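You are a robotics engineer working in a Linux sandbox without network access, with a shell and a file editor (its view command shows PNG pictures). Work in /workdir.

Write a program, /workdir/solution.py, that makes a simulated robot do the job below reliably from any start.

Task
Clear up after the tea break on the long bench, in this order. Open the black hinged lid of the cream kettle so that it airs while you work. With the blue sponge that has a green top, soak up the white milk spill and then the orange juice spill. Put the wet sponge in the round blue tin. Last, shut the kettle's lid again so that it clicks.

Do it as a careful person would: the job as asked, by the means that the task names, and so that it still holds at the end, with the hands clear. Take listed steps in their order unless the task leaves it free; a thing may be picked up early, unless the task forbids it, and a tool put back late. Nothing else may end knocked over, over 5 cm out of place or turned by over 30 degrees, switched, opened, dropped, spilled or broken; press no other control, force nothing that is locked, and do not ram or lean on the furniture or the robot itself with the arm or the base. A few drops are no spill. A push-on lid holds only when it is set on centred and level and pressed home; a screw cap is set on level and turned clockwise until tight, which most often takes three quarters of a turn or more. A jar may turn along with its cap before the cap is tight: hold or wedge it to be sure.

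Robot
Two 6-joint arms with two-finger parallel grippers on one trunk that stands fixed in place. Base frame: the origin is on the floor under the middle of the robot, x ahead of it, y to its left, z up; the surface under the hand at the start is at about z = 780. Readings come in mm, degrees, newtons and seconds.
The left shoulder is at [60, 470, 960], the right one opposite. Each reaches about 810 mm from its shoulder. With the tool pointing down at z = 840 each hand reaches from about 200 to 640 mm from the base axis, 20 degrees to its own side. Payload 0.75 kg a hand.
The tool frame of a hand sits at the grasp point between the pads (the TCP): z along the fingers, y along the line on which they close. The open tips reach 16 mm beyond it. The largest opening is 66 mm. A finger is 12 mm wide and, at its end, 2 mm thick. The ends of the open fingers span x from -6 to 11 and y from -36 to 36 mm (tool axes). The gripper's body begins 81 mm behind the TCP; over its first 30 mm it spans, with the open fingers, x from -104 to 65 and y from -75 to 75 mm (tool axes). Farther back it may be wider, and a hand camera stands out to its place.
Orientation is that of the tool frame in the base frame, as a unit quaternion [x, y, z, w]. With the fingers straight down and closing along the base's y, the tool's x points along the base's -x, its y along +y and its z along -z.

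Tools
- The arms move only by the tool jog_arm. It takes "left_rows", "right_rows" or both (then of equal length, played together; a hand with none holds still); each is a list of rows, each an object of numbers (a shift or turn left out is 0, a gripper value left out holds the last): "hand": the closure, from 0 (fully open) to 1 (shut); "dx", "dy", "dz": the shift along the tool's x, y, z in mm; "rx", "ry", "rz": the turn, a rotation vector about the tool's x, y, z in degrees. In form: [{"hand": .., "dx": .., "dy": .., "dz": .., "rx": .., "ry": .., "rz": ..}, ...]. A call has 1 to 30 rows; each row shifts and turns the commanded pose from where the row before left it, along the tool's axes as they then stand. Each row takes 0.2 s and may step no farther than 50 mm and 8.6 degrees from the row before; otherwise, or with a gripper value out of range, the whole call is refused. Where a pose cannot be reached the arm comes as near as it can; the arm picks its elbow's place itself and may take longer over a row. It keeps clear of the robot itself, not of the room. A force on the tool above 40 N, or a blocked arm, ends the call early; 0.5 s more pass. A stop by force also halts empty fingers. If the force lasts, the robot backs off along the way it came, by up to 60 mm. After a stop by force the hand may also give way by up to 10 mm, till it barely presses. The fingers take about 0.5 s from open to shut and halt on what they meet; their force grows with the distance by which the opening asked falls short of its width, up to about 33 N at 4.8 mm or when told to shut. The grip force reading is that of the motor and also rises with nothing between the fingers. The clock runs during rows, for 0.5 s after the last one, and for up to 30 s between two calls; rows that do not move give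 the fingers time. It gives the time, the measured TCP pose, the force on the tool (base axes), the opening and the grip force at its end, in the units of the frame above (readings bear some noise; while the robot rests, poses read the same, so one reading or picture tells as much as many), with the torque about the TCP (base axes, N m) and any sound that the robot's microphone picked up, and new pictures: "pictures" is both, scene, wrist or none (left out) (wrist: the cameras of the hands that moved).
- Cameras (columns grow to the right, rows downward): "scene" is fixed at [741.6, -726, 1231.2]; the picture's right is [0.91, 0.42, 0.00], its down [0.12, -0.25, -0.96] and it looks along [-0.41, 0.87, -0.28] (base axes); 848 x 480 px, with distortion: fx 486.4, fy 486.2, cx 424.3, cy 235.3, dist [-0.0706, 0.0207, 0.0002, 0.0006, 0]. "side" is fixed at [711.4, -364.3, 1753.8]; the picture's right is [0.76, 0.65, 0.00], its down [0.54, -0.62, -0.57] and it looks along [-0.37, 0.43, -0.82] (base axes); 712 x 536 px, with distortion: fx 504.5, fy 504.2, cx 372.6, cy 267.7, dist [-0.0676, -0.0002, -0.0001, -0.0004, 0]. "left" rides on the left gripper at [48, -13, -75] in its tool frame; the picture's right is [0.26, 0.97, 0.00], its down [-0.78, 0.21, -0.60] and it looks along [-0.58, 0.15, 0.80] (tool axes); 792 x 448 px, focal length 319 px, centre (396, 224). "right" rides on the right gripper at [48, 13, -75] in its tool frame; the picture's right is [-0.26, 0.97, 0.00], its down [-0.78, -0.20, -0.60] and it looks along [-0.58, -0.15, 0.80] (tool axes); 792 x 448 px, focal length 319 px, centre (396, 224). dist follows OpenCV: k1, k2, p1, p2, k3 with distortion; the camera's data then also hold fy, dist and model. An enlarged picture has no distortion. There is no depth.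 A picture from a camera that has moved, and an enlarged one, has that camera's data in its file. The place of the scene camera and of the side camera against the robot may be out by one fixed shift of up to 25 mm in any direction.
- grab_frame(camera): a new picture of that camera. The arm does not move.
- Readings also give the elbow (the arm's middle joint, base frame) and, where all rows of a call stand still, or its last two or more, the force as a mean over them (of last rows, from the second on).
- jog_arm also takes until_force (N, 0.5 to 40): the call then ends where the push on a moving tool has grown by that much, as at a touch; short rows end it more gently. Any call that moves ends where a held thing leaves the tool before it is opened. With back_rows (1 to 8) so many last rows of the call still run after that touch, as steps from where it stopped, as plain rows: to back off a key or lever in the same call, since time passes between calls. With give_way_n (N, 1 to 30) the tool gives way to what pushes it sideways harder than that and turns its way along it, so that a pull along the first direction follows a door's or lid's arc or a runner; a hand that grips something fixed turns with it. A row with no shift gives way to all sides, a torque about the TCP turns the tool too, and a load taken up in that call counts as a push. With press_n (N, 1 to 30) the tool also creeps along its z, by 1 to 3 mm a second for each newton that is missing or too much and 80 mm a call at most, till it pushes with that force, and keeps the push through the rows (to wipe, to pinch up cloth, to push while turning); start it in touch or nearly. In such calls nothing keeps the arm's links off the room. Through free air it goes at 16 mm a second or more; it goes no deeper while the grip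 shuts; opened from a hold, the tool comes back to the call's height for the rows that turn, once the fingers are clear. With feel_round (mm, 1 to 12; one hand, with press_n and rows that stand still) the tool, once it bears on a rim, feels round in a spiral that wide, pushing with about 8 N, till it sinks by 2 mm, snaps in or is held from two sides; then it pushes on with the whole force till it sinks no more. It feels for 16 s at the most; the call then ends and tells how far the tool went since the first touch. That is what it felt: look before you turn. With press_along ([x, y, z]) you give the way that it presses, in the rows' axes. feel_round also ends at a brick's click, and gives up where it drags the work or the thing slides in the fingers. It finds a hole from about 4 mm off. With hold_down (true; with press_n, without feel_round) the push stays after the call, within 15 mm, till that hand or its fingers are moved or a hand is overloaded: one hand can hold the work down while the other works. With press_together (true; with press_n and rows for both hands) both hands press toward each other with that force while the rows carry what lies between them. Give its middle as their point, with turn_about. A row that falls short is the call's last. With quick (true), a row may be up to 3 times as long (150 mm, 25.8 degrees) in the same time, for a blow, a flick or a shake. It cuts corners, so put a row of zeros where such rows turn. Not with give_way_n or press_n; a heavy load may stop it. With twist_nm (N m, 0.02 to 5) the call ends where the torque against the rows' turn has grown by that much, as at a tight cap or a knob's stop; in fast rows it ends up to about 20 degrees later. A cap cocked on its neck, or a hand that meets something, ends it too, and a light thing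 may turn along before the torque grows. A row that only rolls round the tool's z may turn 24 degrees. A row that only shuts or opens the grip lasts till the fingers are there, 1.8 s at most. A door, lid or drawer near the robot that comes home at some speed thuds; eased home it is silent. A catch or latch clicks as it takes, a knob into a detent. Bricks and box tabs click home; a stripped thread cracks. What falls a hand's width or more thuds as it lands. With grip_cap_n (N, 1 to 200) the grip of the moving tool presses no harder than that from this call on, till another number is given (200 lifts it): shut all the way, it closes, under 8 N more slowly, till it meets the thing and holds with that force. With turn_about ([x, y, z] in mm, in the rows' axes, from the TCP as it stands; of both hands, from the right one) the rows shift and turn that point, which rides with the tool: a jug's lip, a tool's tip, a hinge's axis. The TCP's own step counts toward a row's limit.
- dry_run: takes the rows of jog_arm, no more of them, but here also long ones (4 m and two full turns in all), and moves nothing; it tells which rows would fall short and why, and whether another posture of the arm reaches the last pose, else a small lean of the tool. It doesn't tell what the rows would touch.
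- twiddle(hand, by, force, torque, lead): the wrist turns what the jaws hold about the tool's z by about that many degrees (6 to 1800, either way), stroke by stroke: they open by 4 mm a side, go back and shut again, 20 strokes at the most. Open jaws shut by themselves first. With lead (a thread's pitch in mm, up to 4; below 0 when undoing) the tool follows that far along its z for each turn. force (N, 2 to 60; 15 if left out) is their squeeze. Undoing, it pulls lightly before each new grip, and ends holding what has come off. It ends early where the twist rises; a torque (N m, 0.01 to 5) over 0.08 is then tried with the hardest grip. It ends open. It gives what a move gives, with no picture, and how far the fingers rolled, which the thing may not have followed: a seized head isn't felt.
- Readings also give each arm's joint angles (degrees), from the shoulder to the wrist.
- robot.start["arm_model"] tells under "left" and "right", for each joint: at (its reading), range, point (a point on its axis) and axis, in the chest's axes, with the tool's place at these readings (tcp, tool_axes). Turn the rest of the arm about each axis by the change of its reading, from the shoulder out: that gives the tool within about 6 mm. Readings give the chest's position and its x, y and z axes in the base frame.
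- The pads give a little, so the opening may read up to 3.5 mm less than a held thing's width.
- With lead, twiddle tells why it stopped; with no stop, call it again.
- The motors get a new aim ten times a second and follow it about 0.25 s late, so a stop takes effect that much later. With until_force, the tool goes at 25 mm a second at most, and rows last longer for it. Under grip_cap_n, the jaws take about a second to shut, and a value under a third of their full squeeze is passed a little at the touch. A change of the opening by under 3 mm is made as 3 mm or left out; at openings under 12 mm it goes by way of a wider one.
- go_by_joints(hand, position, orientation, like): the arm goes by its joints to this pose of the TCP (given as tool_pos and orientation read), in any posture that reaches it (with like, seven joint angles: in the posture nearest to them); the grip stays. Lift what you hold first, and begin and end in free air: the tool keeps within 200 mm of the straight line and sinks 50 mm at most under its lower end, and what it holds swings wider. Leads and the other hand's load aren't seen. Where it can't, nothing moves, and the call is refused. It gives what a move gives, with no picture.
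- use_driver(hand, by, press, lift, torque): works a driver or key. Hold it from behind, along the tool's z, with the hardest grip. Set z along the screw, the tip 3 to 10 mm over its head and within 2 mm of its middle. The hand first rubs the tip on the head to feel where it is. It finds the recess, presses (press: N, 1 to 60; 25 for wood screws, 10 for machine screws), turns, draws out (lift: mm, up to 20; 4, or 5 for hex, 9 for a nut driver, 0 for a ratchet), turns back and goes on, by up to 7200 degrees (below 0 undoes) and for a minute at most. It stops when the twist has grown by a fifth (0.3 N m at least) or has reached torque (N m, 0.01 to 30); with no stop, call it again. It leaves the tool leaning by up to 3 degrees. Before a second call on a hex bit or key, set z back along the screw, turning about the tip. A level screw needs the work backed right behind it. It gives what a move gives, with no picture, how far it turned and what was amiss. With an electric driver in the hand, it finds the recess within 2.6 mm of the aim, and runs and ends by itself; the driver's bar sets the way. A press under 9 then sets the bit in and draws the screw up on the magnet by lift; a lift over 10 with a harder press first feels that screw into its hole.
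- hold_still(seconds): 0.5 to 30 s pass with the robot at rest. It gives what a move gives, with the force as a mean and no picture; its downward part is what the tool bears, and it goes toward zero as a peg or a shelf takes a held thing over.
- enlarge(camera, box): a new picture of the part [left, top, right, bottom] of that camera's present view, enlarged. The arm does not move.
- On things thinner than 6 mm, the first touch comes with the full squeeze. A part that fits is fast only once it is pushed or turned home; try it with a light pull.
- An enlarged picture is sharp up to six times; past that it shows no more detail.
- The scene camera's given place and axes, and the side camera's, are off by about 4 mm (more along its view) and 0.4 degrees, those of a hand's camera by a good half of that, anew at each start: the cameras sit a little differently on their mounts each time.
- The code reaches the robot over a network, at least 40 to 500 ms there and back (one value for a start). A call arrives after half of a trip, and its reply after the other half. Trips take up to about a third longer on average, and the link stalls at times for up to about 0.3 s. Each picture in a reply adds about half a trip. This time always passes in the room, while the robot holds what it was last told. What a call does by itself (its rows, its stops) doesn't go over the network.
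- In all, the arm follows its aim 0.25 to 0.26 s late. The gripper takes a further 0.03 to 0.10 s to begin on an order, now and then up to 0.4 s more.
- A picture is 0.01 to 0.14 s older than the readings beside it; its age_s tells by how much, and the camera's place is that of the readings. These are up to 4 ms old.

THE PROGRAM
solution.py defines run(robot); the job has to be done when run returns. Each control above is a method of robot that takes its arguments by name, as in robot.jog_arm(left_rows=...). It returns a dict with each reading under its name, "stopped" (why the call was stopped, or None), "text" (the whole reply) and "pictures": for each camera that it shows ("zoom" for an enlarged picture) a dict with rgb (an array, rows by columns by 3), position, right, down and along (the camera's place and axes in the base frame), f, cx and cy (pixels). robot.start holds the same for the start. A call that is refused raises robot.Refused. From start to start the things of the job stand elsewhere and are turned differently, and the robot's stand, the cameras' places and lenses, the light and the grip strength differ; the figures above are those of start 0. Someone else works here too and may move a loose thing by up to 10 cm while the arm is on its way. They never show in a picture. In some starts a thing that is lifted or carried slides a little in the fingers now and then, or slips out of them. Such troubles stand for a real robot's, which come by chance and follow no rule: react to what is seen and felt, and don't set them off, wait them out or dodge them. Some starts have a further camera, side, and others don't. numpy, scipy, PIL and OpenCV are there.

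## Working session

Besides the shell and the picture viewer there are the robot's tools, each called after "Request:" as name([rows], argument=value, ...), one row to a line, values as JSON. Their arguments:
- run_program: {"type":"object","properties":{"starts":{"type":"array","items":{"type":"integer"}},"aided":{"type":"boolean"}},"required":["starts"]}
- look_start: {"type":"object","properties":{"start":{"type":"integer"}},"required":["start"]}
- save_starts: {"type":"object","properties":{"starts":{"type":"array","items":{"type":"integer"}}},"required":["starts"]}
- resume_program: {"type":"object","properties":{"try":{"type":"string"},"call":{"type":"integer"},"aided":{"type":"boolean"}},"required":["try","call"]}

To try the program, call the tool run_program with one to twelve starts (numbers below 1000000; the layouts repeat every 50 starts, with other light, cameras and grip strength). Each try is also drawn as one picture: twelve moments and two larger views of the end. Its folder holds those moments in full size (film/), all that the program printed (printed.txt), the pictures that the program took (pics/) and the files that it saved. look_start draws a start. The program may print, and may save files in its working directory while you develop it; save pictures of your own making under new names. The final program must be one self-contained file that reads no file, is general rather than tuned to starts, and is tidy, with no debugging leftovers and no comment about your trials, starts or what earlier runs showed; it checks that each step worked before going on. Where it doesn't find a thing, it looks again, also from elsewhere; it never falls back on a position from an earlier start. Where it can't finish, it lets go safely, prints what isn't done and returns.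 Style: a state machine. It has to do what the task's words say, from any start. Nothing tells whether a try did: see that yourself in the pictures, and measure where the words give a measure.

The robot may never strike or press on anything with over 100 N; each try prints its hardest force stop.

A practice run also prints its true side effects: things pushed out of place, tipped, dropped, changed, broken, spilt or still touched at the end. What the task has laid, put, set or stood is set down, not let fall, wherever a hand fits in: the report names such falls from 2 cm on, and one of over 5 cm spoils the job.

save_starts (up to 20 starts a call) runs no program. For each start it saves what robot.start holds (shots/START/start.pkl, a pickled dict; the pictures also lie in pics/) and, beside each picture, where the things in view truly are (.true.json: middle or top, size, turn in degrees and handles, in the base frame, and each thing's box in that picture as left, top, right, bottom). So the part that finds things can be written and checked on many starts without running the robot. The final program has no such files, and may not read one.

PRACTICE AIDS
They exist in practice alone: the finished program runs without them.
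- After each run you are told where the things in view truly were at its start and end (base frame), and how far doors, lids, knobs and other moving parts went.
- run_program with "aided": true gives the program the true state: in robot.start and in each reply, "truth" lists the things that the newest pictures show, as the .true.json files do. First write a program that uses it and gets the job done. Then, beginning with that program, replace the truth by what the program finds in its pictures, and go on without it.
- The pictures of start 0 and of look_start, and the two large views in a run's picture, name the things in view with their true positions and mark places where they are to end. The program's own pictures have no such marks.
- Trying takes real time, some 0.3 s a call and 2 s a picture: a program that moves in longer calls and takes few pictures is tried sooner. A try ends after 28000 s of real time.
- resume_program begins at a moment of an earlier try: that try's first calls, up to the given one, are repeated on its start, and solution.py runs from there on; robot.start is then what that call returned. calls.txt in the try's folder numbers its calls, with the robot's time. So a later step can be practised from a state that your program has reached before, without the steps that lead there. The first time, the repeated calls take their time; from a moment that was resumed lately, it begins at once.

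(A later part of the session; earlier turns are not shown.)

```bash
cd /workdir && cat src/i_arm.py src/j_grasp.py
```

```text
# ---------------------------------------------------------------- moving an arm

class Arm:
    """Turns joint paths into rows, leading each joint by the slack that its friction takes up."""
    SLACK = np.array([0.18, 0.85, 0.5, 0.15, 0.35, 0.2])

    def __init__(self, robot, side):
        self.robot, self.side = robot, side
        self.camera = Camera(side)
        self.offsets = np.zeros(6)
        self.bias = np.array([0.0, -0.3, 0.0, 0.0, -0.1, 0.0])
        self.load = ()
        self.sounds = []
        self.read(robot.start)
        self.aim_here()

    joints = property(lambda self: self.motors + self.offsets)
    intended = property(lambda self: self.course + self.offsets)
    position = property(lambda self: pose_of(self.side, self.joints)[0])
    axes = property(lambda self: pose_of(self.side, self.joints)[1])

    def balls(self):
        return arm_balls(self.side, self.joints, self.gap, self.load)

    def read(self, reply):
        axes = Rotation.from_quat(reply[f"{self.side}_orientation"]).as_matrix()
        self.motors = joints_for(self.side, np.array(reply[f"{self.side}_tool_pos"], float), axes)
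        self.gap = reply[f"{self.side}_finger_gap"]
        self.sounds.append(str(reply.get("heard", "")))

    def heard(self, word):
        return any(word in sound for sound in self.sounds)

    def aim_here(self):
        self.aim, self.course, self.lead = pose_of(self.side, self.motors), self.motors, np.zeros(6)

    def jog(self, rows, **options):
        reply = self.robot.jog_arm(**{f"{self.side}_rows": rows}, **options)
        self.read(reply)
        if reply["stopped"] or "commanded pose is now the measured" in reply["text"]:
            self.aim_here()
        return reply

    def grip(self, gap, rows=1, **options):
        """Open or shut the fingers where they are."""
        self.jog([{"hand": float(np.clip(1 - gap / OPENING, 0, 1))}] * rows, **options)

    def look(self):
        rgb = self.jog([{"dx": 0.0}], pictures="wrist")["pictures"][self.side]["rgb"]
        if self.gap > OPENING - 0.5 and self.camera.pictures < 3:
            self.camera.calibrate(rgb)
        return View(self, rgb)

    def follow(self, path, step=38.0, touching=False):
        """Run along a joint path. Clear of contact, what is left over at its end corrects the later leads."""
        commands = [joints_for(self.side, *self.aim)]
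        for target in np.array(path) - self.offsets:
            count = int(np.abs(target - self.course).max()) + 1
            for joints in np.linspace(self.course, target, count + 1)[1:]:
                self.lead = np.clip(self.lead + 8 * (joints - self.course), self.bias - self.SLACK, self.bias + self.SLACK)
                self.course = joints
                commands.append(joints + self.lead)
        aims = self.row_ends(np.array(commands), step)
        for first in range(0, len(aims), 30):
            rows = []
            for position, axes in aims[first:first + 30]:
                move = np.r_[(position - self.aim[0]) @ self.aim[1], turn_vector(self.aim[1].T @ axes)]
                rows.append(dict(zip(("dx", "dy", "dz", "rx", "ry", "rz"), move.tolist())))
                self.aim = position, axes
            stopped = self.jog(rows)["stopped"]
            if stopped:
                raise Trouble(f"the {self.side} arm {stopped}")
        if not touching:
            self.bias = np.clip(self.bias + 0.6 * (self.course - self.motors), -2.5, 2.5)
            self.course, self.lead = self.motors, commands[-1] - self.motors

    def row_ends(self, commands, step):
        """Poses along the commanded joint path, a row apart and closer together toward its end."""
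        positions, axes = pose_of(self.side, commands)
        turns = np.degrees(Rotation.from_matrix(np.swapaxes(axes[:-1], 1, 2) @ axes[1:]).magnitude())
        shifts = np.linalg.norm(np.diff(positions, axis=0), axis=1)
        effort = np.r_[0, np.cumsum(np.maximum(shifts / step, turns / min(7.5, step / 3)) + 1e-6)]
        marks = np.linspace(0, effort[-1], int(effort[-1]) + 2)[1:]
        if len(marks) > 2:
            marks = np.insert(marks, -1, marks[-1] - marks[0] / 3)
        return list(zip(*pose_of(self.side, np.stack([np.interp(marks, effort, q) for q in commands.T], 1))))

    def through(self, poses, step=20.0, touching=False):
        """Straight lines through these tool poses."""
        position, axes = pose_of(self.side, self.intended)
        path = []
        for end, end_axes in poses:
            swing = turn_vector(end_axes @ axes.T)
            count = int(max(np.linalg.norm(end - position) / 10, np.linalg.norm(swing) / 3)) + 1
            path += [joints_for(self.side, position + share * (end - position), turn(*swing * share) @ axes)
                     for share in np.linspace(0, 1, count + 1)[1:]]
            position, axes = end, end_axes
        if joint_room(np.array(path)).min() < min(joint_room(self.intended), 0) - 7:
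            raise Trouble(f"the {self.side} arm does not reach that far")
        self.follow(path, step, touching)

    def settle(self, position, axes, tolerance=1.0, step=20.0):
        """Go straight to a pose in free air and correct until the readings agree with it."""
        for _ in range(4):
            self.through([(position, axes)], step)
            if np.linalg.norm(self.position - position) < tolerance:
                break

    def back_off(self, distance, lift=0.0):
        position, axes = pose_of(self.side, self.intended)
        self.through([(position - distance * axes[:, 2] + lift * UP, axes)])


# ---------------------------------------------------------------- ways to hold the sponge

class Grasp:
    """A hold across the sponge's width, with the hand leaning along its length."""
    TILTS = (0, 15, 30, 40, -20, -35)

    def __init__(self, side, shape, tilt):
        self.side, self.shape, self.tilt = side, shape, tilt
        length, width, height = shape.size
        self.position, self.axes = np.array([-tilt / 6, 0.0, height - 4 - abs(tilt) / 15]), tool_axes(0, tilt)
        self.corners = (shape.body[::3] - self.position) @ self.axes
        self.middle = (UP * height / 2 - self.position) @ self.axes
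        centres = np.array([(x, y, z) for x in np.linspace(16 - length / 2, length / 2 - 16, 3)
                            for y in {16 - width / 2, width / 2 - 16} for z in {16, height - 16}])
        self.load = (np.c_[(centres - self.position) @ self.axes, np.full(len(centres), 17.0)],)

    def tool(self, places, headings, lean=0.0):
        """Tool poses that stand the sponge at these places, turned to these headings; with a lean it stands on one end."""
        spin = hinge(2, headings) @ turn(y=-lean)
        return places + spin @ self.position + abs(np.sin(np.radians(lean))) * self.shape.size[0] / 2 * UP, spin @ self.axes

    def approach(self, finger):
        """Tool poses in the sponge's frame. The opening is barely wider than the sponge, so one finger goes down
        beside it and nudges it before the other one follows."""
        pivot = np.array([0.0, finger * OPENING / 2, self.shape.size[2] - 12])
        poses = []
        for roll, aside, lift, back in ((0, 0, 8, 57), (14, 6, 8, 26), (14, 6, 8, 0), (14, -2.5, 8, 0), (0, -4, 8, 0), (0, -4, 0, 0)):
            rolled, position = turn(x=-finger * roll), self.position + lift * UP - back * self.axes[:, 2]
            poses.append((pivot + rolled @ (position - pivot) + [0, finger * aside, 0], rolled @ self.axes))
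        return poses

    def pick_ease(self, room, places, headings, finger):
        spin = hinge(2, headings)
        return np.min([room.ease(self.side, joints_for(self.side, places + spin @ position, spin @ axes))
                       for position, axes in self.approach(finger)], 0)

    def hold_ease(self, room, places, headings, lean=0.0):
        return room.ease(self.side, joints_for(self.side, *self.tool(places, headings, lean)), OPENING, self.load)

    def wipe_plan(self, room, points, margin=12.0):
        """The ease of wiping over these points, with the sponge's places and its heading."""
        outward = bearing(points.mean(0) - SHOULDERS[self.side])
        half = self.shape.size[:2] / 2 - 7
        best = -np.inf, None, None
        for swing in range(-180, 180, 10):
            spin = turn(z=outward + swing)
            local = (points @ spin)[:, :2]
            middle = (local.min(0) + local.max(0)) / 2
            reach = np.maximum(np.ptp(local, axis=0) / 2 + margin - half, [0, 12])
            lanes = np.linspace(-reach[0], reach[0], 1 + int(np.ceil(reach[0] / half[0])))
            places = np.array([(middle[0] + lane, middle[1] + end * (-1) ** i * reach[1], BENCH)
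                               for i, lane in enumerate(lanes) for end in (-1, 1)]) @ spin.T
            ease = self.hold_ease(room, places, outward + swing).min() - abs(swing) / 60
            if ease > best[0]:
                best = ease, places, outward + swing
        return best

    def tin_plan(self, room):
        """The ease of laying the sponge in the tin, the joints for that and the turn of the shoulder that lifts it out."""
        floor, rim = BENCH + Tin.FLOOR, BENCH + Tin.HEIGHT
        reach = (room.tin - SHOULDERS[self.side])[:2]
        rise = SHOULDER_UP * np.degrees((rim + 30 - floor) / (np.linalg.norm(reach) - 30))
        if np.linalg.norm(reach) > 830:
            return -MARGIN, None, rise

        def rated(values):
            x, y, drop, lean, sway, roll = values.T
            axes = turn(z=bearing(reach)) @ hinge(0, sway) @ hinge(1, -lean) @ hinge(2, roll) @ DOWN
            fall = np.abs(drop) - ((self.corners - self.middle) @ axes[:, 2].T).min(0) - 16
            joints = joints_for(self.side, room.tin + np.c_[x, y, Tin.FLOOR + 16 + fall] - axes @ self.middle, axes)
            way = joints[:, None] + np.outer([0, 0.35, 0.7], rise)
            corners = placed(self.corners, *pose_of(self.side, way))
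            inside = Tin.RADIUS - np.linalg.norm((corners - room.tin)[..., :2], axis=-1) + np.maximum(corners[..., 2] - rim, 0)
            centres, radii = arm_balls(self.side, way, OPENING)
            wall = np.hypot(np.linalg.norm((centres - room.tin)[..., :2], axis=-1) - Tin.RADIUS, np.maximum(centres[..., 2] - rim, 0))
            wall = np.minimum(wall, centres[..., 2] - floor) - radii
            eases = np.array([room.clearance(self.side, joints, ignore=("arm", "bench", "sponge", "tin")),
                              USABLE + 4 * joint_room(joints), USABLE + 1.2 * (inside.min((1, 2)) - 10),
                              USABLE + 2 * (wall.min((1, 2)) - 5), USABLE + 0.4 * (38 - fall), USABLE + 16 - np.abs(drop)])
            return np.minimum(eases, MARGIN).mean(0) / 4 + eases.min(0), eases.min(0), joints

        spread = np.array([18.0, 18.0, 3.0, 18.0, 25.0, 30.0])
        values = [0, 0, 0, 22, 0, 0] + RANDOM.normal(size=(1500, 6)) * spread * [1, 1, 1, 1, 1, 5]
        for scale in (0.6, 0.5, 0.4, 0.3, 0.2, 0.12, 0.08, 0.05):
            leaders = values[np.argsort(-rated(values)[0])[:20]]
            values = np.vstack([leaders, np.repeat(leaders, 16, 0) + RANDOM.normal(size=(320, 6)) * spread * scale])
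        merit, ease, joints = rated(values)
        return ease[merit.argmax()], joints[merit.argmax()], rise
```

```bash
cd /workdir && sed -n 1,330p src/m_job.py
```

```text
# ---------------------------------------------------------------- the job

LID_OPEN, LID_AJAR = 82.0, 3.0
PARKED = np.array([0.0, -20.0, 85.0, 0.0, 115.0, 0.0])
SEARCH_SPOTS = np.array([(x, y, BENCH) for y in (50, 200, -100, 350, -250, -400, 480) for x in (430, 310, 600)], float)
CHORES = {"open": "open the kettle's lid", "milk": "soak up the milk", "juice": "soak up the juice",
          "tin": "put the sponge in the tin", "shut": "shut the kettle's lid"}


def spots_near(place, count):
    return [place, *sorted(SEARCH_SPOTS, key=lambda spot: np.linalg.norm(spot - place))[:count]]


class Job:
    """A state machine: each state is a method that checks its own result and returns the next state."""

    def __init__(self, robot):
        self.robot = robot
        self.arms = {side: Arm(robot, side) for side in SIDES}
        self.room, self.calibration = Room(self.arms), Calibration(self.arms)
        self.first_views = []
        for side in ("right", "left"):
            self.arms[side].camera.calibrate(robot.start["pictures"][side]["rgb"])
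            self.first_views.append(View(self.arms[side], robot.start["pictures"][side]["rgb"]))
        self.todo = list(CHORES)
        self.visits = Counter()
        self.bench_views, self.spills, self.glimpses, self.surveyed = [], {}, [], False
        self.sponge = self.grasp = self.lid_arm = self.engaged = None

    def run(self):
        allowed = {self.choose_step: 120, self.find_kettle: 14, self.pry_catch: 6, self.raise_lid: 7, self.survey: 3,
                   self.find_sponge: 16, self.pick_sponge: 16, self.hand_over: 8, self.wipe: 14, self.put_away: 9,
                   self.lower_lid: 5, self.press_lid: 5}
        state = self.choose_step
        while self.todo and self.visits[state] < allowed[state]:
            self.visits[state] += 1
            state = self.attempt(state)
            if state is None:
                self.attempt(self.disengage)
                state = self.choose_step
        self.finish()

    def attempt(self, action, *arguments):
        try:
            return action(*arguments)
        except (Trouble, self.robot.Refused) as trouble:
            print(f"{action.__name__}: {trouble}")
            self.note("TROUBLE", action.__name__, trouble, self.truth("sponge"))
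            return None

    def choose_step(self):
        chore = self.todo[0]
        if chore in ("open", "shut"):
            return self.find_kettle
        if not self.surveyed:
            return self.survey
        self.room.keep_dry = [self.spills[later].mean(0) for later in self.todo[1:] if later in self.spills]
        if not self.holding():
            return self.pick_sponge if self.sponge else self.find_sponge
        ease = self.chore_ease(self.grasp, chore)
        if ease < USABLE - 4 and self.ranked_grasps(self.grasp.shape)[0][0] > ease + 12:
            return self.hand_over
        return self.put_away if chore == "tin" else self.wipe

    def done(self, chore):
        self.todo.remove(chore)
        return self.choose_step

    def finish(self):
        if self.grasp is not None:
            self.attempt(self.hand_over)
        for arm in self.arms.values():
            self.attempt(self.park, arm)
        print("Not done: " + "; ".join(CHORES[chore] for chore in self.todo) if self.todo else "All done.")

    def disengage(self):
        """Come away from whatever a hand was working on."""
        self.holding()
        arm, self.engaged = self.engaged, None
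        if arm is not None:
            if arm.gap > 5 and not arm.load:
                arm.grip(arm.gap + 20)
            arm.back_off(30)
            way = arm.intended + np.outer(np.arange(3, 15), SHOULDER_UP)
            arm.follow([way[(self.room.clearance(arm.side, way, arm.gap, arm.load) > USABLE).argmax()]], 15)

    # ------------------------------------------------------------ getting about

    def travel(self, arm, goal):
        """Take the arm to these joints, first parking the other one if it is in the way."""
        if np.abs(goal - arm.joints).max() < 0.5:
            return
        if joint_room(goal) < -4:
            raise Trouble(f"the {arm.side} arm does not reach that far")
        self.make_way(arm, goal)
        path = self.room.route(arm.side, arm.intended, goal, arm.gap, arm.load)
        if path is None:
            raise Trouble(f"the {arm.side} arm has no clear way")
        arm.follow(path, 30.0 if arm.load else 42.0)

    def travel_to(self, arm, position, axes):
        self.travel(arm, joints_for(arm.side, position, axes))

    def make_way(self, arm, joints):
        other = self.room.other(arm.side)
        centres, radii = arm_balls(arm.side, joints, OPENING, arm.load)
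        if not other.load and (ball_gaps(centres, *other.balls()) - radii).min() < MARGIN:
            self.park(other)

    def park(self, arm):
        self.travel(arm, PARKED)

    def look_at(self, arm, points, extras=None, ignore=()):
        self.travel(arm, self.room.vantage(arm, points, extras, ignore))
        if arm.gap < OPENING - 1:
            arm.grip(OPENING)
        return arm.look()

    def unscreened(self, view, ignore=()):
        return view.behind(*self.room.screens(view.arm.side, ignore))

    def nearer_arm(self, point):
        return self.arms["left" if point[1] > 120 else "right"]

    # ------------------------------------------------------------ the kettle

    def kettle_pose(self, position, axes):
        spin = turn(z=self.room.kettle[3])
        return self.room.kettle[:3] + spin @ position, spin @ axes

    def kettle_in(self, view, angles, anywhere=True):
        """The kettle in this view, sought where it was and then everywhere."""
        view, fit = self.unscreened(view, ("kettle", "tin")), None
        if self.room.kettle is not None:
            states = [scattered([*self.room.kettle[:4], 0, 0, angle], 14) for angle in angles]
            fit = best_fit(view, Kettle, scattered(best_fit(view, Kettle, np.vstack(states)).state, 12, 0.5), 2.0)
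        if anywhere and (fit is None or fit.match < 0.58):
            fit = Kettle.search(view, angles)
        if fit.match < 0.58 or fit.count < 110:
            return None
        self.calibration.add("kettle", fit)
        self.room.kettle = fit.state.copy()
        return fit

    def see_kettle(self, arm, angles):
        fit = self.kettle_in(arm.look(), angles)
        if fit is None:
            raise Trouble("the kettle is not where it was")
        return fit

    def line_up(self, arm, pose, angle, tolerance):
        """Look and correct until the tool stands at this pose in the kettle's frame."""
        fit = self.see_kettle(arm, [angle])
        for _ in range(4):
            arm.settle(*fit.reading(*pose), 1.5)
            fit = self.see_kettle(arm, [angle])
            if np.linalg.norm(fit.reading(*pose)[0] - arm.position) < tolerance:
                break
        return fit

    def kettle_sightings(self):
        while self.first_views:
            yield self.kettle_in(self.first_views.pop(0), [0])
        spots = sorted(SEARCH_SPOTS[SEARCH_SPOTS[:, 0] == 430], key=lambda spot: spot[1])
        for spot in spots if self.room.kettle is None else spots_near(self.room.kettle[:3], 6):
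            view = self.look_at(self.lid_arm or self.nearer_arm(spot), spot + rings([(95, 0), (75, 230)], 8), ignore=("kettle",))
            yield self.kettle_in(view, [0, LID_OPEN])

    def find_kettle(self):
        """Locate the kettle and go on from the state that its lid is in."""
        fit = next(filter(None, self.kettle_sightings()), None)
        self.first_views.clear()
        if fit is None:
            raise Trouble("the kettle is nowhere in sight")
        self.lid_arm = self.nearer_arm(fit.origin)
        if self.todo[0] == "shut":
            return self.lower_lid if fit.angle > 45 else self.press_lid
        return self.pry_catch if fit.angle < 45 else self.done("open")

    def pry_catch(self):
        """The catch is stronger than the kettle is heavy, so it is levered open from the spout, not pulled."""
        arm = self.lid_arm
        facing = max((-90, 90), key=lambda f: joint_room(joints_for(arm.side, *self.kettle_pose(*Kettle.spout_pose(f)))))
        self.travel_to(arm, *self.kettle_pose(*Kettle.spout_pose(facing, 70)))
        arm.grip(0, grip_cap_n=200)
        self.engaged = arm
        fit = self.line_up(arm, Kettle.spout_pose(facing, 32), 0, 3.5)
        arm.through([fit.reading(*Kettle.spout_pose(facing, -2))], 8, touching=True)
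        self.calibration.moved("kettle")
        seated = best_fit(arm.look(), Kettle, scattered(fit.state, 16, 0.6))
        self.note("tip", seated.fingertip())
        if seated.fingertip()[2] > Kettle.RIM - 5:
            raise Trouble("the fingertips did not get into the spout")
        arm.grip(21)
        lever = 13 + 4 * min(self.visits[self.pry_catch], 3)
        arm.through([fit.reading(*Kettle.spout_pose(facing, -2, a)) for a in np.linspace(0, lever, 5)], 8, touching=True)
        self.note("levered")
        arm.grip(0, 2)
        arm.through([fit.reading(*Kettle.spout_pose(facing, back, 12)) for back in (15, 55)], 12)
        self.engaged = None
        return self.raise_lid

    def take_knob(self, angle):
        arm = self.lid_arm
        self.travel_to(arm, *self.kettle_pose(*Kettle.knob_pose(angle, 70)))
        arm.grip(OPENING)
        self.engaged = arm
        fit = self.line_up(arm, Kettle.knob_pose(angle, 30), angle, 5.0)
        arm.settle(*fit.reading(*Kettle.knob_pose(angle)), 1.5, 10)
        self.calibration.moved("kettle")
        arm.grip(0, 2, grip_cap_n=15)
        self.note("knob", arm.gap)
        if not 15 < arm.gap < 28:
            raise Trouble("the fingers missed the knob")
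        return fit

    def swing(self, fit, start, end):
        angles = np.linspace(start, end, int(abs(end - start) / 5) + 2)
        self.lid_arm.through([fit.reading(*Kettle.knob_pose(angle)) for angle in angles], 12, touching=True)

    def leave_knob(self, angle):
        self.lid_arm.grip(45)
        self.lid_arm.back_off(45)
        self.engaged = None
        self.room.kettle[6] = angle

    def raise_lid(self):
        trial = 16.0
        fit = self.take_knob(LID_AJAR)
        self.swing(fit, LID_AJAR, trial)
        view = self.lid_arm.look()
        free, caught = (best_fit(view, Kettle, scattered([*fit.origin + lift * UP, *fit.state[3:6], angle], 14)).match
                        for lift, angle in ((0, trial), (15, 0)))
        self.note("trial", free, caught)
        if caught > free:
            self.swing(fit, trial, 0)
            self.leave_knob(0)
            print("raise_lid: the catch still holds")
            return self.pry_catch
        self.swing(fit, trial, LID_OPEN + 2 * min(self.visits[self.raise_lid], 4))
        self.note("swung")
        self.leave_knob(LID_OPEN)
        if self.see_kettle(self.lid_arm, [LID_AJAR, LID_OPEN]).angle < 65:
            print("raise_lid: the lid did not stay open")
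            return self.raise_lid
        return self.done("open")

    def lower_lid(self):
        fit = self.take_knob(LID_OPEN)
        self.lid_arm.sounds.clear()
        self.swing(fit, LID_OPEN, LID_AJAR)
        self.note("lowered")
        self.leave_knob(LID_AJAR)
        return self.press_lid

    def press_lid(self):
        arm, axes = self.lid_arm, tool_axes(180)

        def over_knob(height):
            return Kettle.KNOB + (5 + height) * UP - axes @ FINGERTIP, axes

        self.travel_to(arm, *self.kettle_pose(*over_knob(45)))
        self.engaged = arm
        fit = self.line_up(arm, over_knob(25), LID_AJAR, 4.0)
        arm.grip(0, grip_cap_n=200)
        for depth in range(0, 28, 3):
            if arm.heard("click"):
                break
            arm.through([fit.reading(*over_knob(-depth))], 8, touching=True)
        self.note("pressed", depth)
        arm.through([fit.reading(*over_knob(60))], 15)
        self.engaged = None
        self.calibration.moved("kettle")
        if not arm.heard("click"):
            raise Trouble("the lid did not click")
        return self.done("shut")

    # ------------------------------------------------------------ the things on the bench

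    def tin_in(self, view):
        fit = Tin.search(self.unscreened(view, ("tin",)))
        self.note("tinfit", fit.state[:6], fit.match, fit.count)
        if fit.match < 0.6 or fit.count < 70:
            return None
        self.calibration.add("tin", fit)
        self.room.tin = self.calibration.place("tin")
        return fit

    def sponge_in(self, view, shapes=(UPRIGHT,)):
        view = self.unscreened(view)
        for group in shapes[:1], shapes[1:]:
            fits = [fit for shape in group for fit in shape.search(view) if fit.match > 0.52 and fit.count > 50]
            if fits:
                self.sponge = max(fits, key=lambda fit: fit.match)
                self.calibration.add("sponge", self.sponge)
                self.room.sponge = self.sponge.origin
                return self.sponge
        return None

    def take_stock(self, view):
        """Note all that this view shows."""
        self.kettle_in(view, [LID_OPEN], anywhere=False)
        self.tin_in(view)
        self.sponge_in(view)
        self.bench_views.append(self.unscreened(view))
        for seen, name in product(self.bench_views, ("milk", "juice")):
            seen.refresh()
            for points, whole in spills_in(seen, name):
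                if whole:
                    self.spills[name] = points
                    break
                if seen is self.bench_views[-1]:
                    self.glimpses.append((name, points.mean(0)))
        self.room.cabinet = cabinet_corner(self.bench_views)

    def unseen(self, spot, radius):
        return not any(view.shows(view.pixels(spot + ring(radius, 0, 12))).all() for view in self.bench_views)

    def survey(self):
        def missing():
            found = {**self.spills, "tin": self.room.tin, "sponge": self.sponge}
            return [name for name in ("milk", "juice", "tin", "sponge") if found.get(name) is None]

        spots = [spot + RANDOM.uniform(-25, 25, 3) * [1, 1, 0] for spot in SEARCH_SPOTS
                 if np.linalg.norm(spot - self.room.kettle[:3]) > 150]
        while missing() and spots:
            self.glimpses = [glimpse for glimpse in self.glimpses if glimpse[0] in missing()]
            spot = self.glimpses.pop(0)[1] if self.glimpses else spots.pop(0)
```

```bash
cd /workdir && sed -n 330,530p src/m_job.py; cat dev/rec.py dev/d2.py; cat ed.py; cat t18.py
```

```text
            spot = self.glimpses.pop(0)[1] if self.glimpses else spots.pop(0)
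            if self.unseen(spot, 85):
                extras = np.array([other for other in spots if self.unseen(other, 60)] + [spot])
                self.take_stock(self.look_at(self.nearer_arm(spot), spot + ring(90, 0, 10), extras))
            if len(self.bench_views) > 18:
                break
        if missing():
            self.bench_views.clear()
            raise Trouble("not found: " + ", ".join(missing()))
        for _ in range(3):
            corner = np.r_[self.sponge.origin[:2] + 90 if self.room.cabinet is None else self.room.cabinet, BENCH]
            self.take_stock(self.look_at(self.arms["left"], corner + ring(70, 0, 10), self.sponge.origin + ring(70, 0, 8)))
            if self.room.cabinet is None or not self.unseen(np.r_[self.room.cabinet, BENCH], 45):
                break
        self.surveyed = True
        return self.choose_step

    def see_tin(self, arm):
        for spot in spots_near(self.room.tin, 5):
            fit = self.tin_in(self.look_at(arm, spot + rings([(Tin.RADIUS, 0), (Tin.RADIUS, Tin.HEIGHT)], 10), ignore=("tin",)))
            if fit is not None:
                return fit
        raise Trouble("the tin is nowhere in sight")

    def find_sponge(self):
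        if self.todo[0] == "tin" and np.linalg.norm(self.room.sponge - self.room.tin) < 2 * Tin.RADIUS:
            if Tin.holds_sponge(self.see_tin(self.nearer_arm(self.room.tin))):
                self.room.sponge = None
                return self.done("tin")
        for spot in spots_near(self.room.sponge, 9):
            if self.sponge_in(self.look_at(self.nearer_arm(spot), spot + ring(100, 15, 10)), (UPRIGHT, *TUMBLED)):
                return self.choose_step
        raise Trouble("the sponge is nowhere in sight")

    # ------------------------------------------------------------ the work with the sponge

    def chore_ease(self, grasp, chore):
        return (grasp.tin_plan(self.room) if chore == "tin" else grasp.wipe_plan(self.room, self.spills[chore]))[0]

    def ranked_grasps(self, shape):
        """Grasps with their worth: the chores that each can do in a row, and how easily."""
        ranked = []
        for side, tilt in product(SIDES, Grasp.TILTS):
            grasp, worth, least = Grasp(side, shape, tilt), -np.inf, MARGIN
            for count, chore in enumerate(self.todo[:-1]):
                least = min(least, self.chore_ease(grasp, chore))
                if least < USABLE:
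                    worth = max(worth, least)
                    break
                worth = max(worth, 40 + 16 * count + least)
            ranked.append((worth - abs(tilt) / 12, grasp))
        return sorted(ranked, key=lambda entry: -entry[0])

    def holding(self):
        """Whether a hand has the sponge; if it has lost it, that is noted."""
        if self.grasp is not None:
            arm = self.arms[self.grasp.side]
            arm.grip(0, 2)
            if arm.gap < 10:
                self.forget_grasp(arm)
        return self.grasp is not None

    def forget_grasp(self, arm):
        self.room.sponge = np.r_[(arm.position + arm.axes @ self.grasp.middle)[:2], BENCH]
        self.grasp, arm.load = None, ()

    def release(self, arm):
        self.forget_grasp(arm)
        arm.grip(OPENING, 5)
        self.note("opened", self.truth("sponge"))

    def pick_sponge(self):
        place, options = self.sponge.origin, []
        for (worth, grasp), flip, finger in product(self.ranked_grasps(self.sponge.shape), (0, 180), (-1, 1)):
            ease = grasp.pick_ease(self.room, place[None], np.array([self.sponge.heading + flip]), finger)[0]
            options.append((worth + ease - 20 * max(USABLE - ease, 0), ease, grasp, self.sponge.heading + flip, finger))
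        _, ease, grasp, heading, finger = max(options, key=lambda option: option[0])
        self.note("pick", grasp.side, grasp.tilt, heading, finger, ease)
        shape, self.sponge = self.sponge.shape, None
        if ease < 0:
            raise Trouble("neither hand gets at the sponge")
        arm, poses = self.arms[grasp.side], grasp.approach(finger)
        spin = turn(z=heading)
        self.make_way(arm, joints_for(arm.side, *grasp.tool(place, heading)))
        self.travel_to(arm, place + spin @ poses[0][0], spin @ poses[0][1])
        arm.grip(OPENING)
        self.engaged = arm
        for attempt in range(4):
            fit = best_fit(arm.look(), shape, scattered([*place, heading, 0, 0, 0], 20, 1.5))
            self.note("sponge", fit.state[:6], fit.match, fit.count, self.truth("sponge"))
            if fit.match < 0.45 or np.linalg.norm(fit.origin - place) > 30 or abs(wrapped(fit.heading - heading)) > 20:
                raise Trouble("the sponge is not where it was")
            if attempt == 0:
                self.calibration.add("sponge", fit)
            elif np.linalg.norm(fit.reading(*poses[1])[0] - arm.position) < 4:
                break
            place, heading = fit.origin.copy(), fit.heading
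            arm.settle(*fit.reading(*poses[1]), 1.5)
        self.calibration.moved("sponge")
        arm.through([fit.reading(*pose) for pose in poses[2:]], 7, touching=True)
        arm.grip(0, 2, grip_cap_n=6)
        self.note("gripped", arm.gap, (self.truth("sponge") - arm.position) @ arm.axes - grasp.middle if REC[0].T else "")
        if arm.gap < 0.4 * shape.size[1]:
            raise Trouble("the fingers missed the sponge")
        self.grasp, arm.load, self.room.sponge = grasp, grasp.load, None
        arm.back_off(0, 30)
        self.engaged = None
        self.note("lifted", arm.gap, self.held())
        return self.choose_step

    def hand_over(self):
        """Set the sponge down on bare bench where it can be taken up in the best way for the next chore.
        One end goes down first: the rest then settles out of the open fingers, which would snag it if it lay flat."""
        grasp, arm = self.grasp, self.arms[self.grasp.side]
        spills = np.array([points.mean(0) for points in self.spills.values()])
        x, y, headings = (a.ravel() for a in np.meshgrid(np.arange(-30, 121, 30), np.arange(-30, 301, 30), np.arange(0, 360, 20)))
        places = spills.min(0) + np.c_[x, y, 0 * x]
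        leans = (20, -20)
        eases = np.array([np.minimum(*(grasp.hold_ease(self.room, places + up * UP, headings, lean) for up in (0, 50)))
                          for lean in leans])
        for chore in set(self.todo) & set(self.spills):
            eases[:, np.linalg.norm(places - self.spills[chore].mean(0), axis=1) < 135] = 0
        usable = eases.max(0) > USABLE
        if not usable.any():
            raise Trouble("there is no place to set the sponge down")
        places, headings, eases = places[usable], headings[usable], eases[:, usable]
        worths = [worth + np.where(ease < USABLE, -100, ease)
                  for worth, taker in self.ranked_grasps(grasp.shape)[:4] for flip in (0, 180)
                  for ease in [np.minimum(*(taker.pick_ease(self.room, places, headings + flip, f) for f in (-1, 1)))]]
        best = (eases.max(0) + np.max(worths, 0) - np.linalg.norm(places - arm.position, axis=1) / 100).argmax()
        position, axes = grasp.tool(places[best], headings[best], leans[eases[:, best].argmax()])
        self.note("over", places[best], headings[best], leans[eases[:, best].argmax()])
        self.travel_to(arm, position + 25 * UP, axes)
        self.engaged = arm
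        arm.through([(position, axes)], 8, touching=True)
        self.note("low", self.truth("sponge"))
        self.release(arm)
        arm.through([(position + 50 * UP, axes)], 14)
        self.note("drawn off", self.truth("sponge"))
        self.engaged = None
        return self.choose_step

    def wipe(self):
        name, grasp, arm = self.todo[0], self.grasp, self.arms[self.grasp.side]
        _, places, heading = grasp.wipe_plan(self.room, self.spills[name])
        positions, axes = grasp.tool(places, heading)
        self.note("wipe", name, self.spills[name].mean(0), heading, _)
        self.make_way(arm, joints_for(arm.side, positions, axes))
        self.travel_to(arm, positions[0] + 25 * UP, axes)
        self.engaged = arm
        arm.through([(position - 5 * UP, axes) for position in (*positions, *positions[-2::-1])], 8, touching=True)
        self.note("wiped", arm.gap, arm.position[2] - positions[0][2], self.truth("sponge"))
        arm.through([(positions[0] + 35 * UP, axes)])
        self.engaged = None
        self.draw_aside(arm, self.spills[name].mean(0), heading)
        view = self.look_at(self.room.other(arm.side), self.spills[name].mean(0) + ring(75, 0, 12))
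        left = liquid_left(self.unscreened(view), name, self.spills[name])
        self.note("residue", len(left), arm.gap, self.held())
        if len(left) > 5:
            self.spills[name] = np.vstack([self.spills[name], left])
            return self.choose_step
        return self.done(name)

    def draw_aside(self, arm, place, heading):
        """Take the sponge off this place, so that the other hand can look at it."""
        places = place + ring(150, 35, 18)
        joints = joints_for(arm.side, *self.grasp.tool(places, heading))
        merit = self.room.ease(arm.side, joints, arm.gap, arm.load) - np.linalg.norm(places - SHOULDERS[arm.side], axis=1) / 10
        for spot in self.room.keep_dry:
            merit -= np.maximum(130 - np.linalg.norm(places - spot, axis=1), 0)
        self.travel(arm, joints[merit.argmax()])

    def put_away(self):
        arm, planned = self.arms[self.grasp.side], self.room.tin
        ease, joints, rise = self.grasp.tin_plan(self.room)
        self.note("tin", self.room.tin, self.truth("biscuit tin"), ease, joints)
        if ease < 0:
            raise Trouble("neither hand gets into the tin")
        self.travel(arm, joints + rise)
        self.see_tin(self.room.other(arm.side))
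        position, axes = pose_of(arm.side, joints)
        joints = joints_for(arm.side, position + self.room.tin - planned, axes)
        if np.linalg.norm(self.room.tin - planned) > 15 or joint_room(joints) < -4:
            return self.choose_step
        arm.settle(*pose_of(arm.side, joints + rise), 3.0)
        self.engaged = arm
        arm.follow([joints], 12, touching=True)
        self.note("low", self.room.tin, "miss", arm.position - pose_of(arm.side, joints)[0], "aim", arm.position + arm.axes @ self.grasp.middle, self.truth("sponge"))
        self.release(arm)
        arm.follow([joints + rise], 14)
        self.note("drawn off", self.truth("sponge"), self.truth("biscuit tin"))
        self.engaged = None
        return self.find_sponge


def run(robot):
    Job(robot).run()


# ================================================================ development only
import pickle, time, traceback
np.set_printoptions(precision=1, suppress=True, linewidth=200)
class Rec:
    def __init__(s, robot):
        s.r=robot; s.start=robot.start; s.Refused=robot.Refused; s.log=[('start',{},robot.start)]; s.T={}; s.clock=0; s.take(robot.start)
    def take(s,o):
        tr=o.get('truth')
        if isinstance(tr,dict): tr=tr.get('things',tr)
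        s.T.update({t['name']:t for t in tr or []}); s.clock=o.get('clock',s.clock)
    def __getattr__(s,name):
        def f(**k):
            o=getattr(s.r,name)(**k); s.log.append((name,k,o)); s.take(o); return o
        return f
    def save(s): pickle.dump(s.log,open('log.pkl','wb'))
REC=[None]; FITS=[]
def short(*a): return ' '.join(f'{x:.2f}' if isinstance(x,float) else str(x) for x in a).replace('. ',' ').replace('.]',']').replace('  ',' ').replace('[ ','[')
def _note(self,*a):
    r=REC[0]; T=r.T; ex=''
    if 'kettle lid' in T and 'kettle' in T:
        if 'k0' not in r.__dict__: r.k0=np.array(T['kettle']['centre'])
        ex=short('| lid',T['kettle lid']['now'],np.array(T['kettle']['centre'])-r.k0,round(T['kettle']['yaw']+90))
    if ex==r.__dict__.get('ex'): ex=''
    else: r.ex=ex
    open('notes.txt','a').write(f'[{len(r.log)-1}] {r.clock:.0f}s '+short(*a)+' '+ex+'\n')
Job.note=_note
_ki=Job.kettle_in
def _kettle_in(self,view,angles,**k):
    f=_ki(self,view,angles,**k); FITS.append((len(REC[0].log)-1,None if f is None else (f.state.copy(),f.match,f.count)))
    open('fits.txt','a').write(short(len(REC[0].log)-1,*(['none'] if f is None else [f.state,f.match,f.count,'tip',f.fingertip()]))+'\n')
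    return f
Job.kettle_in=_kettle_in

Job.truth=lambda self,n: np.array(REC[0].T[n]['centre']) if n in REC[0].T else ''
_ts=Job.take_stock
def _take_stock(self,view):
    _ts(self,view); K=self.room.kettle[:2]; f=lambda p: None if p is None else (p[:2]-K).round().astype(int)
    self.note('stock',view.arm.side[0],{k:f(v.mean(0)) for k,v in self.spills.items()},'T',f(self.room.tin),'S',f(self.room.sponge),'C',f(self.room.cabinet))
Job.take_stock=_take_stock
_sh=short
def short(*a): return _sh(*a).replace('array(','').replace('])',']').replace("'",'').replace('  ',' ')
def _held(self):
    if 'sponge' not in REC[0].T: return ''
    a=self.arms[self.grasp.side]; return (self.truth('sponge')-a.position)@a.axes-self.grasp.middle
Job.held=_held
def run(robot):
    r=REC[0]=Rec(robot)
    try: Job(r).run()
    finally: r.save()
def sub(f,a,b,n=1):
    f='/workdir/src/'+f; s=open(f).read(); assert s.count(a)>=1,(f,a); open(f,'w').write(s.replace(a,b,n))
def between(f,a,b,new):
    f='/workdir/src/'+f; s=open(f).read(); i=s.index(a); j=s.index(b,i); open(f,'w').write(s[:i]+new+s[j:])
from kd import *
import glob
out=[]
for s in range(40):
    view,rgb,T=sview(s,'left'); K=np.array(ktruth(T)[:2]); c,sure=cabinet_corner(view)
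    out.append(f"{s}:{None if c is None else (c-K).round().astype(int)}{'!' if sure else ''}")
print(' '.join(out))
for run in sorted(glob.glob('runs/01[2368]_*')):
    try: V=views(run)
    except Exception: continue
    A=arms_of(V); K=np.array(ktruth(V[0]['T'])[:2]); out=[]
    for v in V[2:]:
        if v['p'][2]>1070 and v['gap']>60 and v['p'][1]>-150 and v['i']<70:
            view=A[v['side']].view(v); c,sure=cabinet_corner(view)
            out.append(f"{v['i']}{v['side'][0]}{int(view.eye()[0]-K[0])}:{None if c is None else (c-K).round().astype(int)}{'!' if sure else ''}")
    print(run[5:],' '.join(out[:9]))
```

```bash
cd /workdir && cat dev/e1.py; echo ------; cat dev/e2.py; cat summ.py dat.py t14.py t16.py
```

```text
def run(robot):
    r=Rec(robot); a=Arm(r,'left')
    ims=[]
    def show(tag):
        o=r.jog_arm(left_rows=[{'dx':0}],pictures='both'); a.read(o); T=r.T['sponge']
        print(tag,a.position,a.gap,T['centre'],T['yaw'],(np.array(T['centre'])-a.position)@a.axes)
        ims.append(o['pictures']['left']['rgb'][100:400,130:660])
        for cam in ('scene','side'):
            p=r.grab_frame(camera=cam)['pictures'][cam]; q=np.array(T['centre'])-p['position']; u=p['cx']+p['f']*(q@p['right'])/(q@p['along']); v=p['cy']+p['f']*(q@p['down'])/(q@p['along'])
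            s=.8 if cam=='scene' else .8
            ims.append(r.enlarge(camera=cam,box=[int(u-70*s),int(v-50*s),int(u+70*s),int(v+30*s)])['pictures']['zoom']['rgb'])
    show('down')
    a.grip(56,2,grip_cap_n=6); show('56')
    a.grip(0,2); show('shut')
    cv2.imwrite('m.png',np.vstack([np.hstack([cv2.resize((255*(i[...,::-1]/255)**.6).astype(np.uint8),(530,300)) for i in ims[k:k+3]]) for k in range(0,9,3)]))
------
class Stop(Exception): pass
def _pry(self):
    arm = self.lid_arm; r=REC[0]
    facing = max((-90, 90), key=lambda f: joint_room(joints_for(arm.side, *self.kettle_pose(*Kettle.spout_pose(f)))))
    self.travel_to(arm, *self.kettle_pose(*Kettle.spout_pose(facing, 70)))
    arm.grip(0, grip_cap_n=200)
    fit = self.line_up(arm, Kettle.spout_pose(facing, 32), 0, 3.5)
    arm.through([fit.reading(*Kettle.spout_pose(facing, -2))], 8, touching=True)
    seated = best_fit(arm.look(), Kettle, scattered(fit.state, 16, 0.6),2.0)
    z0=arm.position[2]; out=[short('seat',seated.fingertip(),seated.angle)]
    arm.grip(21); f=seated
    for l in (6,9,12,15,18):
        arm.through([fit.reading(*Kettle.spout_pose(facing, -2, l))], 8, touching=True)
        v=arm.look(); f=best_fit(v,Kettle,[[*f.state[:6],a] for a in (0,2,4,7)],4.0)
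        out.append(f"{l}: gap {arm.gap} dz {arm.position[2]-z0:.0f} lid {r.T['kettle lid']['now']} fit {f.angle:.1f} m{f.match:.2f}")
    print('; '.join(out))
    raise Stop
Job.pry_catch=_pry
def run(robot):
    r=REC[0]=Rec(robot)
    try: Job(r).run()
    except Stop: pass
    finally: r.save()
import pickle, json, glob, os, numpy as np
for s in sorted(int(os.path.basename(p)) for p in glob.glob('shots/*')):
    d=pickle.load(open(f'shots/{s}/start.pkl','rb'))
    T={}
    for f in glob.glob(f'shots/{s}/pics/*.true.json'):
        for t in json.load(open(f))['things']: T[t['name']]=t
    k=T['kettle']; l=T['kettle lid']; sp=T['sponge']; ti=T['biscuit tin']
    c=np.array(sp['corners']); 
    e1=c[1]-c[0]; e2=c[3]-c[0]
    print(s, 'K',l['centre'],k['yaw'],k['size'],l['shut_open'][1],'| S',sp['centre'],round(np.degrees(np.arctan2(e2[1],e2[0]))),round(np.hypot(*e1[:2])),round(np.hypot(*e2[:2])),sp['top_z'],'| T',ti['centre'],ti['size'], [n for n in T if n not in('kettle','kettle lid','sponge','biscuit tin','kettle switch')], 'side' in d['pictures'])
import pickle, glob, numpy as np
from scipy.spatial.transform import Rotation as Rot
def things(o):
    tr=o.get('truth')
    if isinstance(tr,dict): tr=tr.get('things',tr)
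    return {t['name']:t for t in tr or []}
def views(run,sides=('left','right')):
    "hand pictures of a Dev log: dict(i, side, rgb, p, R, gap, q, T)"
    log=pickle.load(open(f'{run}/log.pkl','rb')); last={}; T={}; out=[]
    for i,(n,k,o) in enumerate(log):
        last.update({a:b for a,b in o.items() if a.startswith(('left_','right_'))}); T={**T,**things(o)}
        for s in sides:
            if s in o.get('pictures',{}):
                out.append(dict(i=i,side=s,rgb=o['pictures'][s]['rgb'],p=np.array(last[s+'_tool_pos']),R=Rot.from_quat(last[s+'_orientation']).as_matrix(),gap=last[s+'_finger_gap'],q=last[s+'_joint angles'],T=T,pic=o['pictures'][s],run=run))
    return out
from kd import *
import sys
run,side,a,b=sys.argv[1],sys.argv[2],int(sys.argv[3]),int(sys.argv[4])
log=pickle.load(open(f'{run}/log.pkl','rb'))
for i in range(a,min(b+1,len(log))):
    n,k,o=log[i]; T=things(o)
    if side+'_rows' not in k: continue
    R=Rot.from_quat(o[side+'_orientation']).as_matrix(); p=np.array(o[side+'_tool_pos'])
    ex=''
    if len(sys.argv)>5 and 'sponge' in T: ex=f"S {(np.array(T['sponge']['centre'])-p)@R}"
    elif 'kettle lid' in T: ex=f"lid {T['kettle lid']['now']}"
    print(i,len(k[side+'_rows']),p,o[side+'_finger_gap'],np.array(o[side+'_force']),ex,o.get('heard') or '',o['stopped'] or '')
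from kd import *
import sys
ims=[]
for run,ids in [(a.split(':')[0],[int(i) for i in a.split(':')[1].split(',')]) for a in sys.argv[1:]]:
    for v in views('runs/'+run):
        if v['i'] in ids:
            im=cv2.resize(gam(v['rgb'],.55),(600,340),interpolation=cv2.INTER_AREA); cv2.putText(im,f"{run[4:]} {v['i']} {v['side']}",(5,20),0,.6,(0,255,255),2); ims.append(im)
while len(ims)%3: ims.append(ims[0]*0)
cv2.imwrite('v/a.png',np.vstack([np.hstack(ims[k:k+3]) for k in range(0,len(ims),3)]))
```

```bash
cd /workdir && ls runs | tail -30; ls dev; for r in runs/02[0-7]*; do echo == $r; ls $r | tr '\n' ' '; echo; head -c 700 $r/printed.txt; done
```

```text
013_start14
013_start17
013_start2
013_start30
013_start36
013_start9
014_start12
015_start12
016_start0
016_start12
016_start21
017_start12
018_start14
018_start28
018_start30
018_start36
019_start14
020_start14
021_start14
022_start14
023_start14
024_start14
025_start18
025_start28
025_start3
025_start30
025_start36
025_start7
026_start14
027_start14
d1.py
d2.py
e1.py
e2.py
rec.py
== runs/020_start14
calls.txt film film.png m.png pics printed.txt solution.py 
levered [ 384.4 -347.1 1001.5] 16.6 0.0 11.2 [380.0, -432.0, 878.0]
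shut [ 385.2 -345.   997.4] 0.0 25.2 2.9 [380.0, -432.0, 878.0]
back [ 382.  -331.8 1008.3] 0.0 25.5 2.9 [380.0, -432.0, 878.0]
== runs/021_start14
calls.txt film film.png m.png pics printed.txt solution.py 
shut [ 385.6 -347.5  998.9] 0.0 26.7 1.2 [381.0, -430.0, 878.0]
back [ 384.5 -340.1 1003. ] 0.0 28.0 3.1 [382.0, -422.0, 878.0]
open [ 383.8 -335.2 1002.3] 14.0 0.1 5.4 [381.0, -423.0, 878.0]
== runs/022_start14
calls.txt film film.png m.png pics printed.txt solution.py 
seated [ 384.3 -354.4  996. ] 0.0 28.2 -0.0 [386.0, -430.0, 878.0]
back [ 382.5 -348.7 1002.2] 0.0 28.7 3.3 [383.0, -425.0, 878.0]
back [ 380.8 -341.6 1014.9] 0.0 28.7 10.3 [383.0, -416.0, 878.0]
== runs/023_start14
calls.txt film film.png m.png pics printed.txt solution.py 
upright [ 383.1 -355.3  994.2] 0.0 27.6 0.5 [388.0, -426.0, 878.0]
over [ 383.1 -359.4  993.7] 0.0 27.0 0.9 [389.0, -428.0, 878.0]
back [ 384.5 -352.  1004.3] 0.0 26.6 7.2 [394.0, -420.0, 878.0]
== runs/024_start14
calls.txt film film.png m.png pics printed.txt solution.py 
-90 [-3.2 -9.4  7.3] [-3.5  0.6  0.8]
3 [ 384.1 -353.3  987. ] 0.0 0.4 [380.0, -431.0, 878.0]  [-13.4, -5.9, 10.3]
6 [ 384.3 -352.8  987.8] 0.0 0.8 [380.0, -431.0, 878.0]  [-9.0, -5.5, 9.4]
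9 [ 384.2 -352.   988.6] 0.0 1.2 [380.0, -431.0, 878.0]  [-9.5, -7.1, 8.0]
9 [ 384.2 -352.   988.6] 0.0 0.0 1.2 [380.0, -431.0, 878.0]
12 [ 384.5 -351.   992.4] 3.6 4.0 [380.0, -432.0, 878.0]  [-10.1, -4.7, 11.6]
12 [ 384.6 -351.   992.4] 3.8 0.0 4.0 [380.0, -432.0, 878.0]
15 [ 384.7 -349.6  995.5] 8.2 6.5 [380.0, -433.0, 878.0]  [-10.3, -4.3, 14.3]
17 [ 385.  -349.   998.6] 13.4 9.2 [381.0, -434.0, 878.0]  [-13.7, -6.4, 15.2]
17 [ 385.  -348.9  998.6] 13.4 0.0 9.3 [381.0, -434.0, 878.0]
== runs/025_start18
calls.txt film film.png fits.txt log.pkl pics printed.txt solution.py 
seat [43.2 0.4 186 ] -0.87; 6: gap 20.0 dz 9 lid 7.9 fit 6.9 m0.72; 9: gap 20.5 dz 9 lid 8.5 fit 7.6 m0.61; 12: gap 20.4 dz 10 lid 8.0 fit 7.5 m0.58; 15: gap 20.3 dz 10 lid 6.8 fit 6.9 m0.58; 18: gap 20.4 dz 11 lid 6.6 fit 4.3 m0.60
== runs/025_start28
calls.txt film film.png fits.txt log.pkl pics printed.txt solution.py 
seat [43.7 -0.2 186.1] -0.76; 6: gap 20.6 dz 10 lid 8.1 fit 6.8 m0.73; 9: gap 20.6 dz 10 lid 8.3 fit 7.2 m0.63; 12: gap 21.0 dz 10 lid 8.5 fit 7.1 m0.70; 15: gap 21.0 dz 10 lid 7.3 fit 7.4 m0.66; 18: gap 21.0 dz 11 lid 6.8 fit 7.0 m0.65
== runs/025_start3
calls.txt film film.png fits.txt log.pkl pics printed.txt solution.py 
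seat [44.3 0.1 186.9] -1.02; 6: gap 9.9 dz 8 lid 6.2 fit 7.4 m0.70; 9: gap 20.1 dz 8 lid 7.6 fit 6.8 m0.62; 12: gap 20.4 dz 9 lid 8.2 fit 7.0 m0.65; 15: gap 20.7 dz 9 lid 7.9 fit 6.7 m0.64; 18: gap 20.4 dz 9 lid 6.7 fit 4.4 m0.67
== runs/025_start30
calls.txt film film.png fits.txt log.pkl pics printed.txt solution.py 
seat [43.1 0.9 186.6] -0.73; 6: gap 20.4 dz 9 lid 7.6 fit 6.8 m0.72; 9: gap 20.4 dz 9 lid 8.1 fit 7.0 m0.70; 12: gap 20.7 dz 9 lid 8.6 fit 7.2 m0.63; 15: gap 20.7 dz 9 lid 7.7 fit 6.8 m0.61; 18: gap 20.7 dz 10 lid 7.0 fit 7.0 m0.62
== runs/025_start36
calls.txt film film.png fits.txt log.pkl pics printed.txt solution.py 
seat [43.4 0.3 185.7] -0.85; 6: gap 5.8 dz 6 lid 4.9 fit 6.6 m0.72; 9: gap 11.0 dz 9 lid 7.8 fit 7.0 m0.72; 12: gap 12.7 dz 10 lid 8.9 fit 7.0 m0.68; 15: gap 14.9 dz 11 lid 10.1 fit 7.4 m0.57; 18: gap 16.8 dz 11 lid 11.2 fit 7.6 m0.52
== runs/025_start7
calls.txt film film.png fits.txt log.pkl pics printed.txt solution.py 
seat [43.2 1.1 186.2] -0.84; 6: gap 20.5 dz 10 lid 7.5 fit 6.7 m0.74; 9: gap 20.5 dz 9 lid 7.5 fit 6.9 m0.68; 12: gap 20.5 dz 9 lid 7.0 fit 7.0 m0.63; 15: gap 20.5 dz 10 lid 6.3 fit 7.8 m0.70; 18: gap 20.8 dz 10 lid 6.8 fit 4.4 m0.68
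== runs/026_start14
calls.txt film film.png pics printed.txt solution.py 
40 [ 387.5 -369.1 1057.3] 0.0 37.1 [382.0, -432.0, 878.0] -88.0  [0.3, 1.3, -8.8]
85 [ 392.9 -435.7 1095.2] 0.0 82.0 [382.0, -432.0, 878.0] -88.0  [8.4, 8.7, 6.7]
8 [ 391.9 -435.1 1103.2] 0.0 82.0 [382.0, -432.0, 878.0] -88.0  [-0.9, -1.9, -8.0]
16 [ 392.3 -435.  1112. ] 0.0 82.0 [382.0, -432.0, 878.0] -88.0  [-1.9, -2.7, -8.0]
24 [ 391.2 -434.7 1120.3] 0.0 82.0 [382.0, -432.0, 878.0] -88.0  [-6.1, -5.1, -7.0]
40 [ 393.2 -433.2 1133.3] 0.0 82.0 [382.0, -432.0, 878.0] -88.0  [-9.8, -7.0, -7.8]
== runs/027_start14
calls.txt film film.png pics printed.txt solution.py 
Traceback (most recent call last):
  File "solution.py", line 1641, in run
    show('down')
    ~~~~^^^^^^^^
  File "solution.py", line 1635, in show
    print(tag,a.position,a.gap,T['centre'],T['yaw'],(np.array(T['centre'])-a.position)@a.axes)
                                           ~^^^^^^^
KeyError: 'yaw'
```

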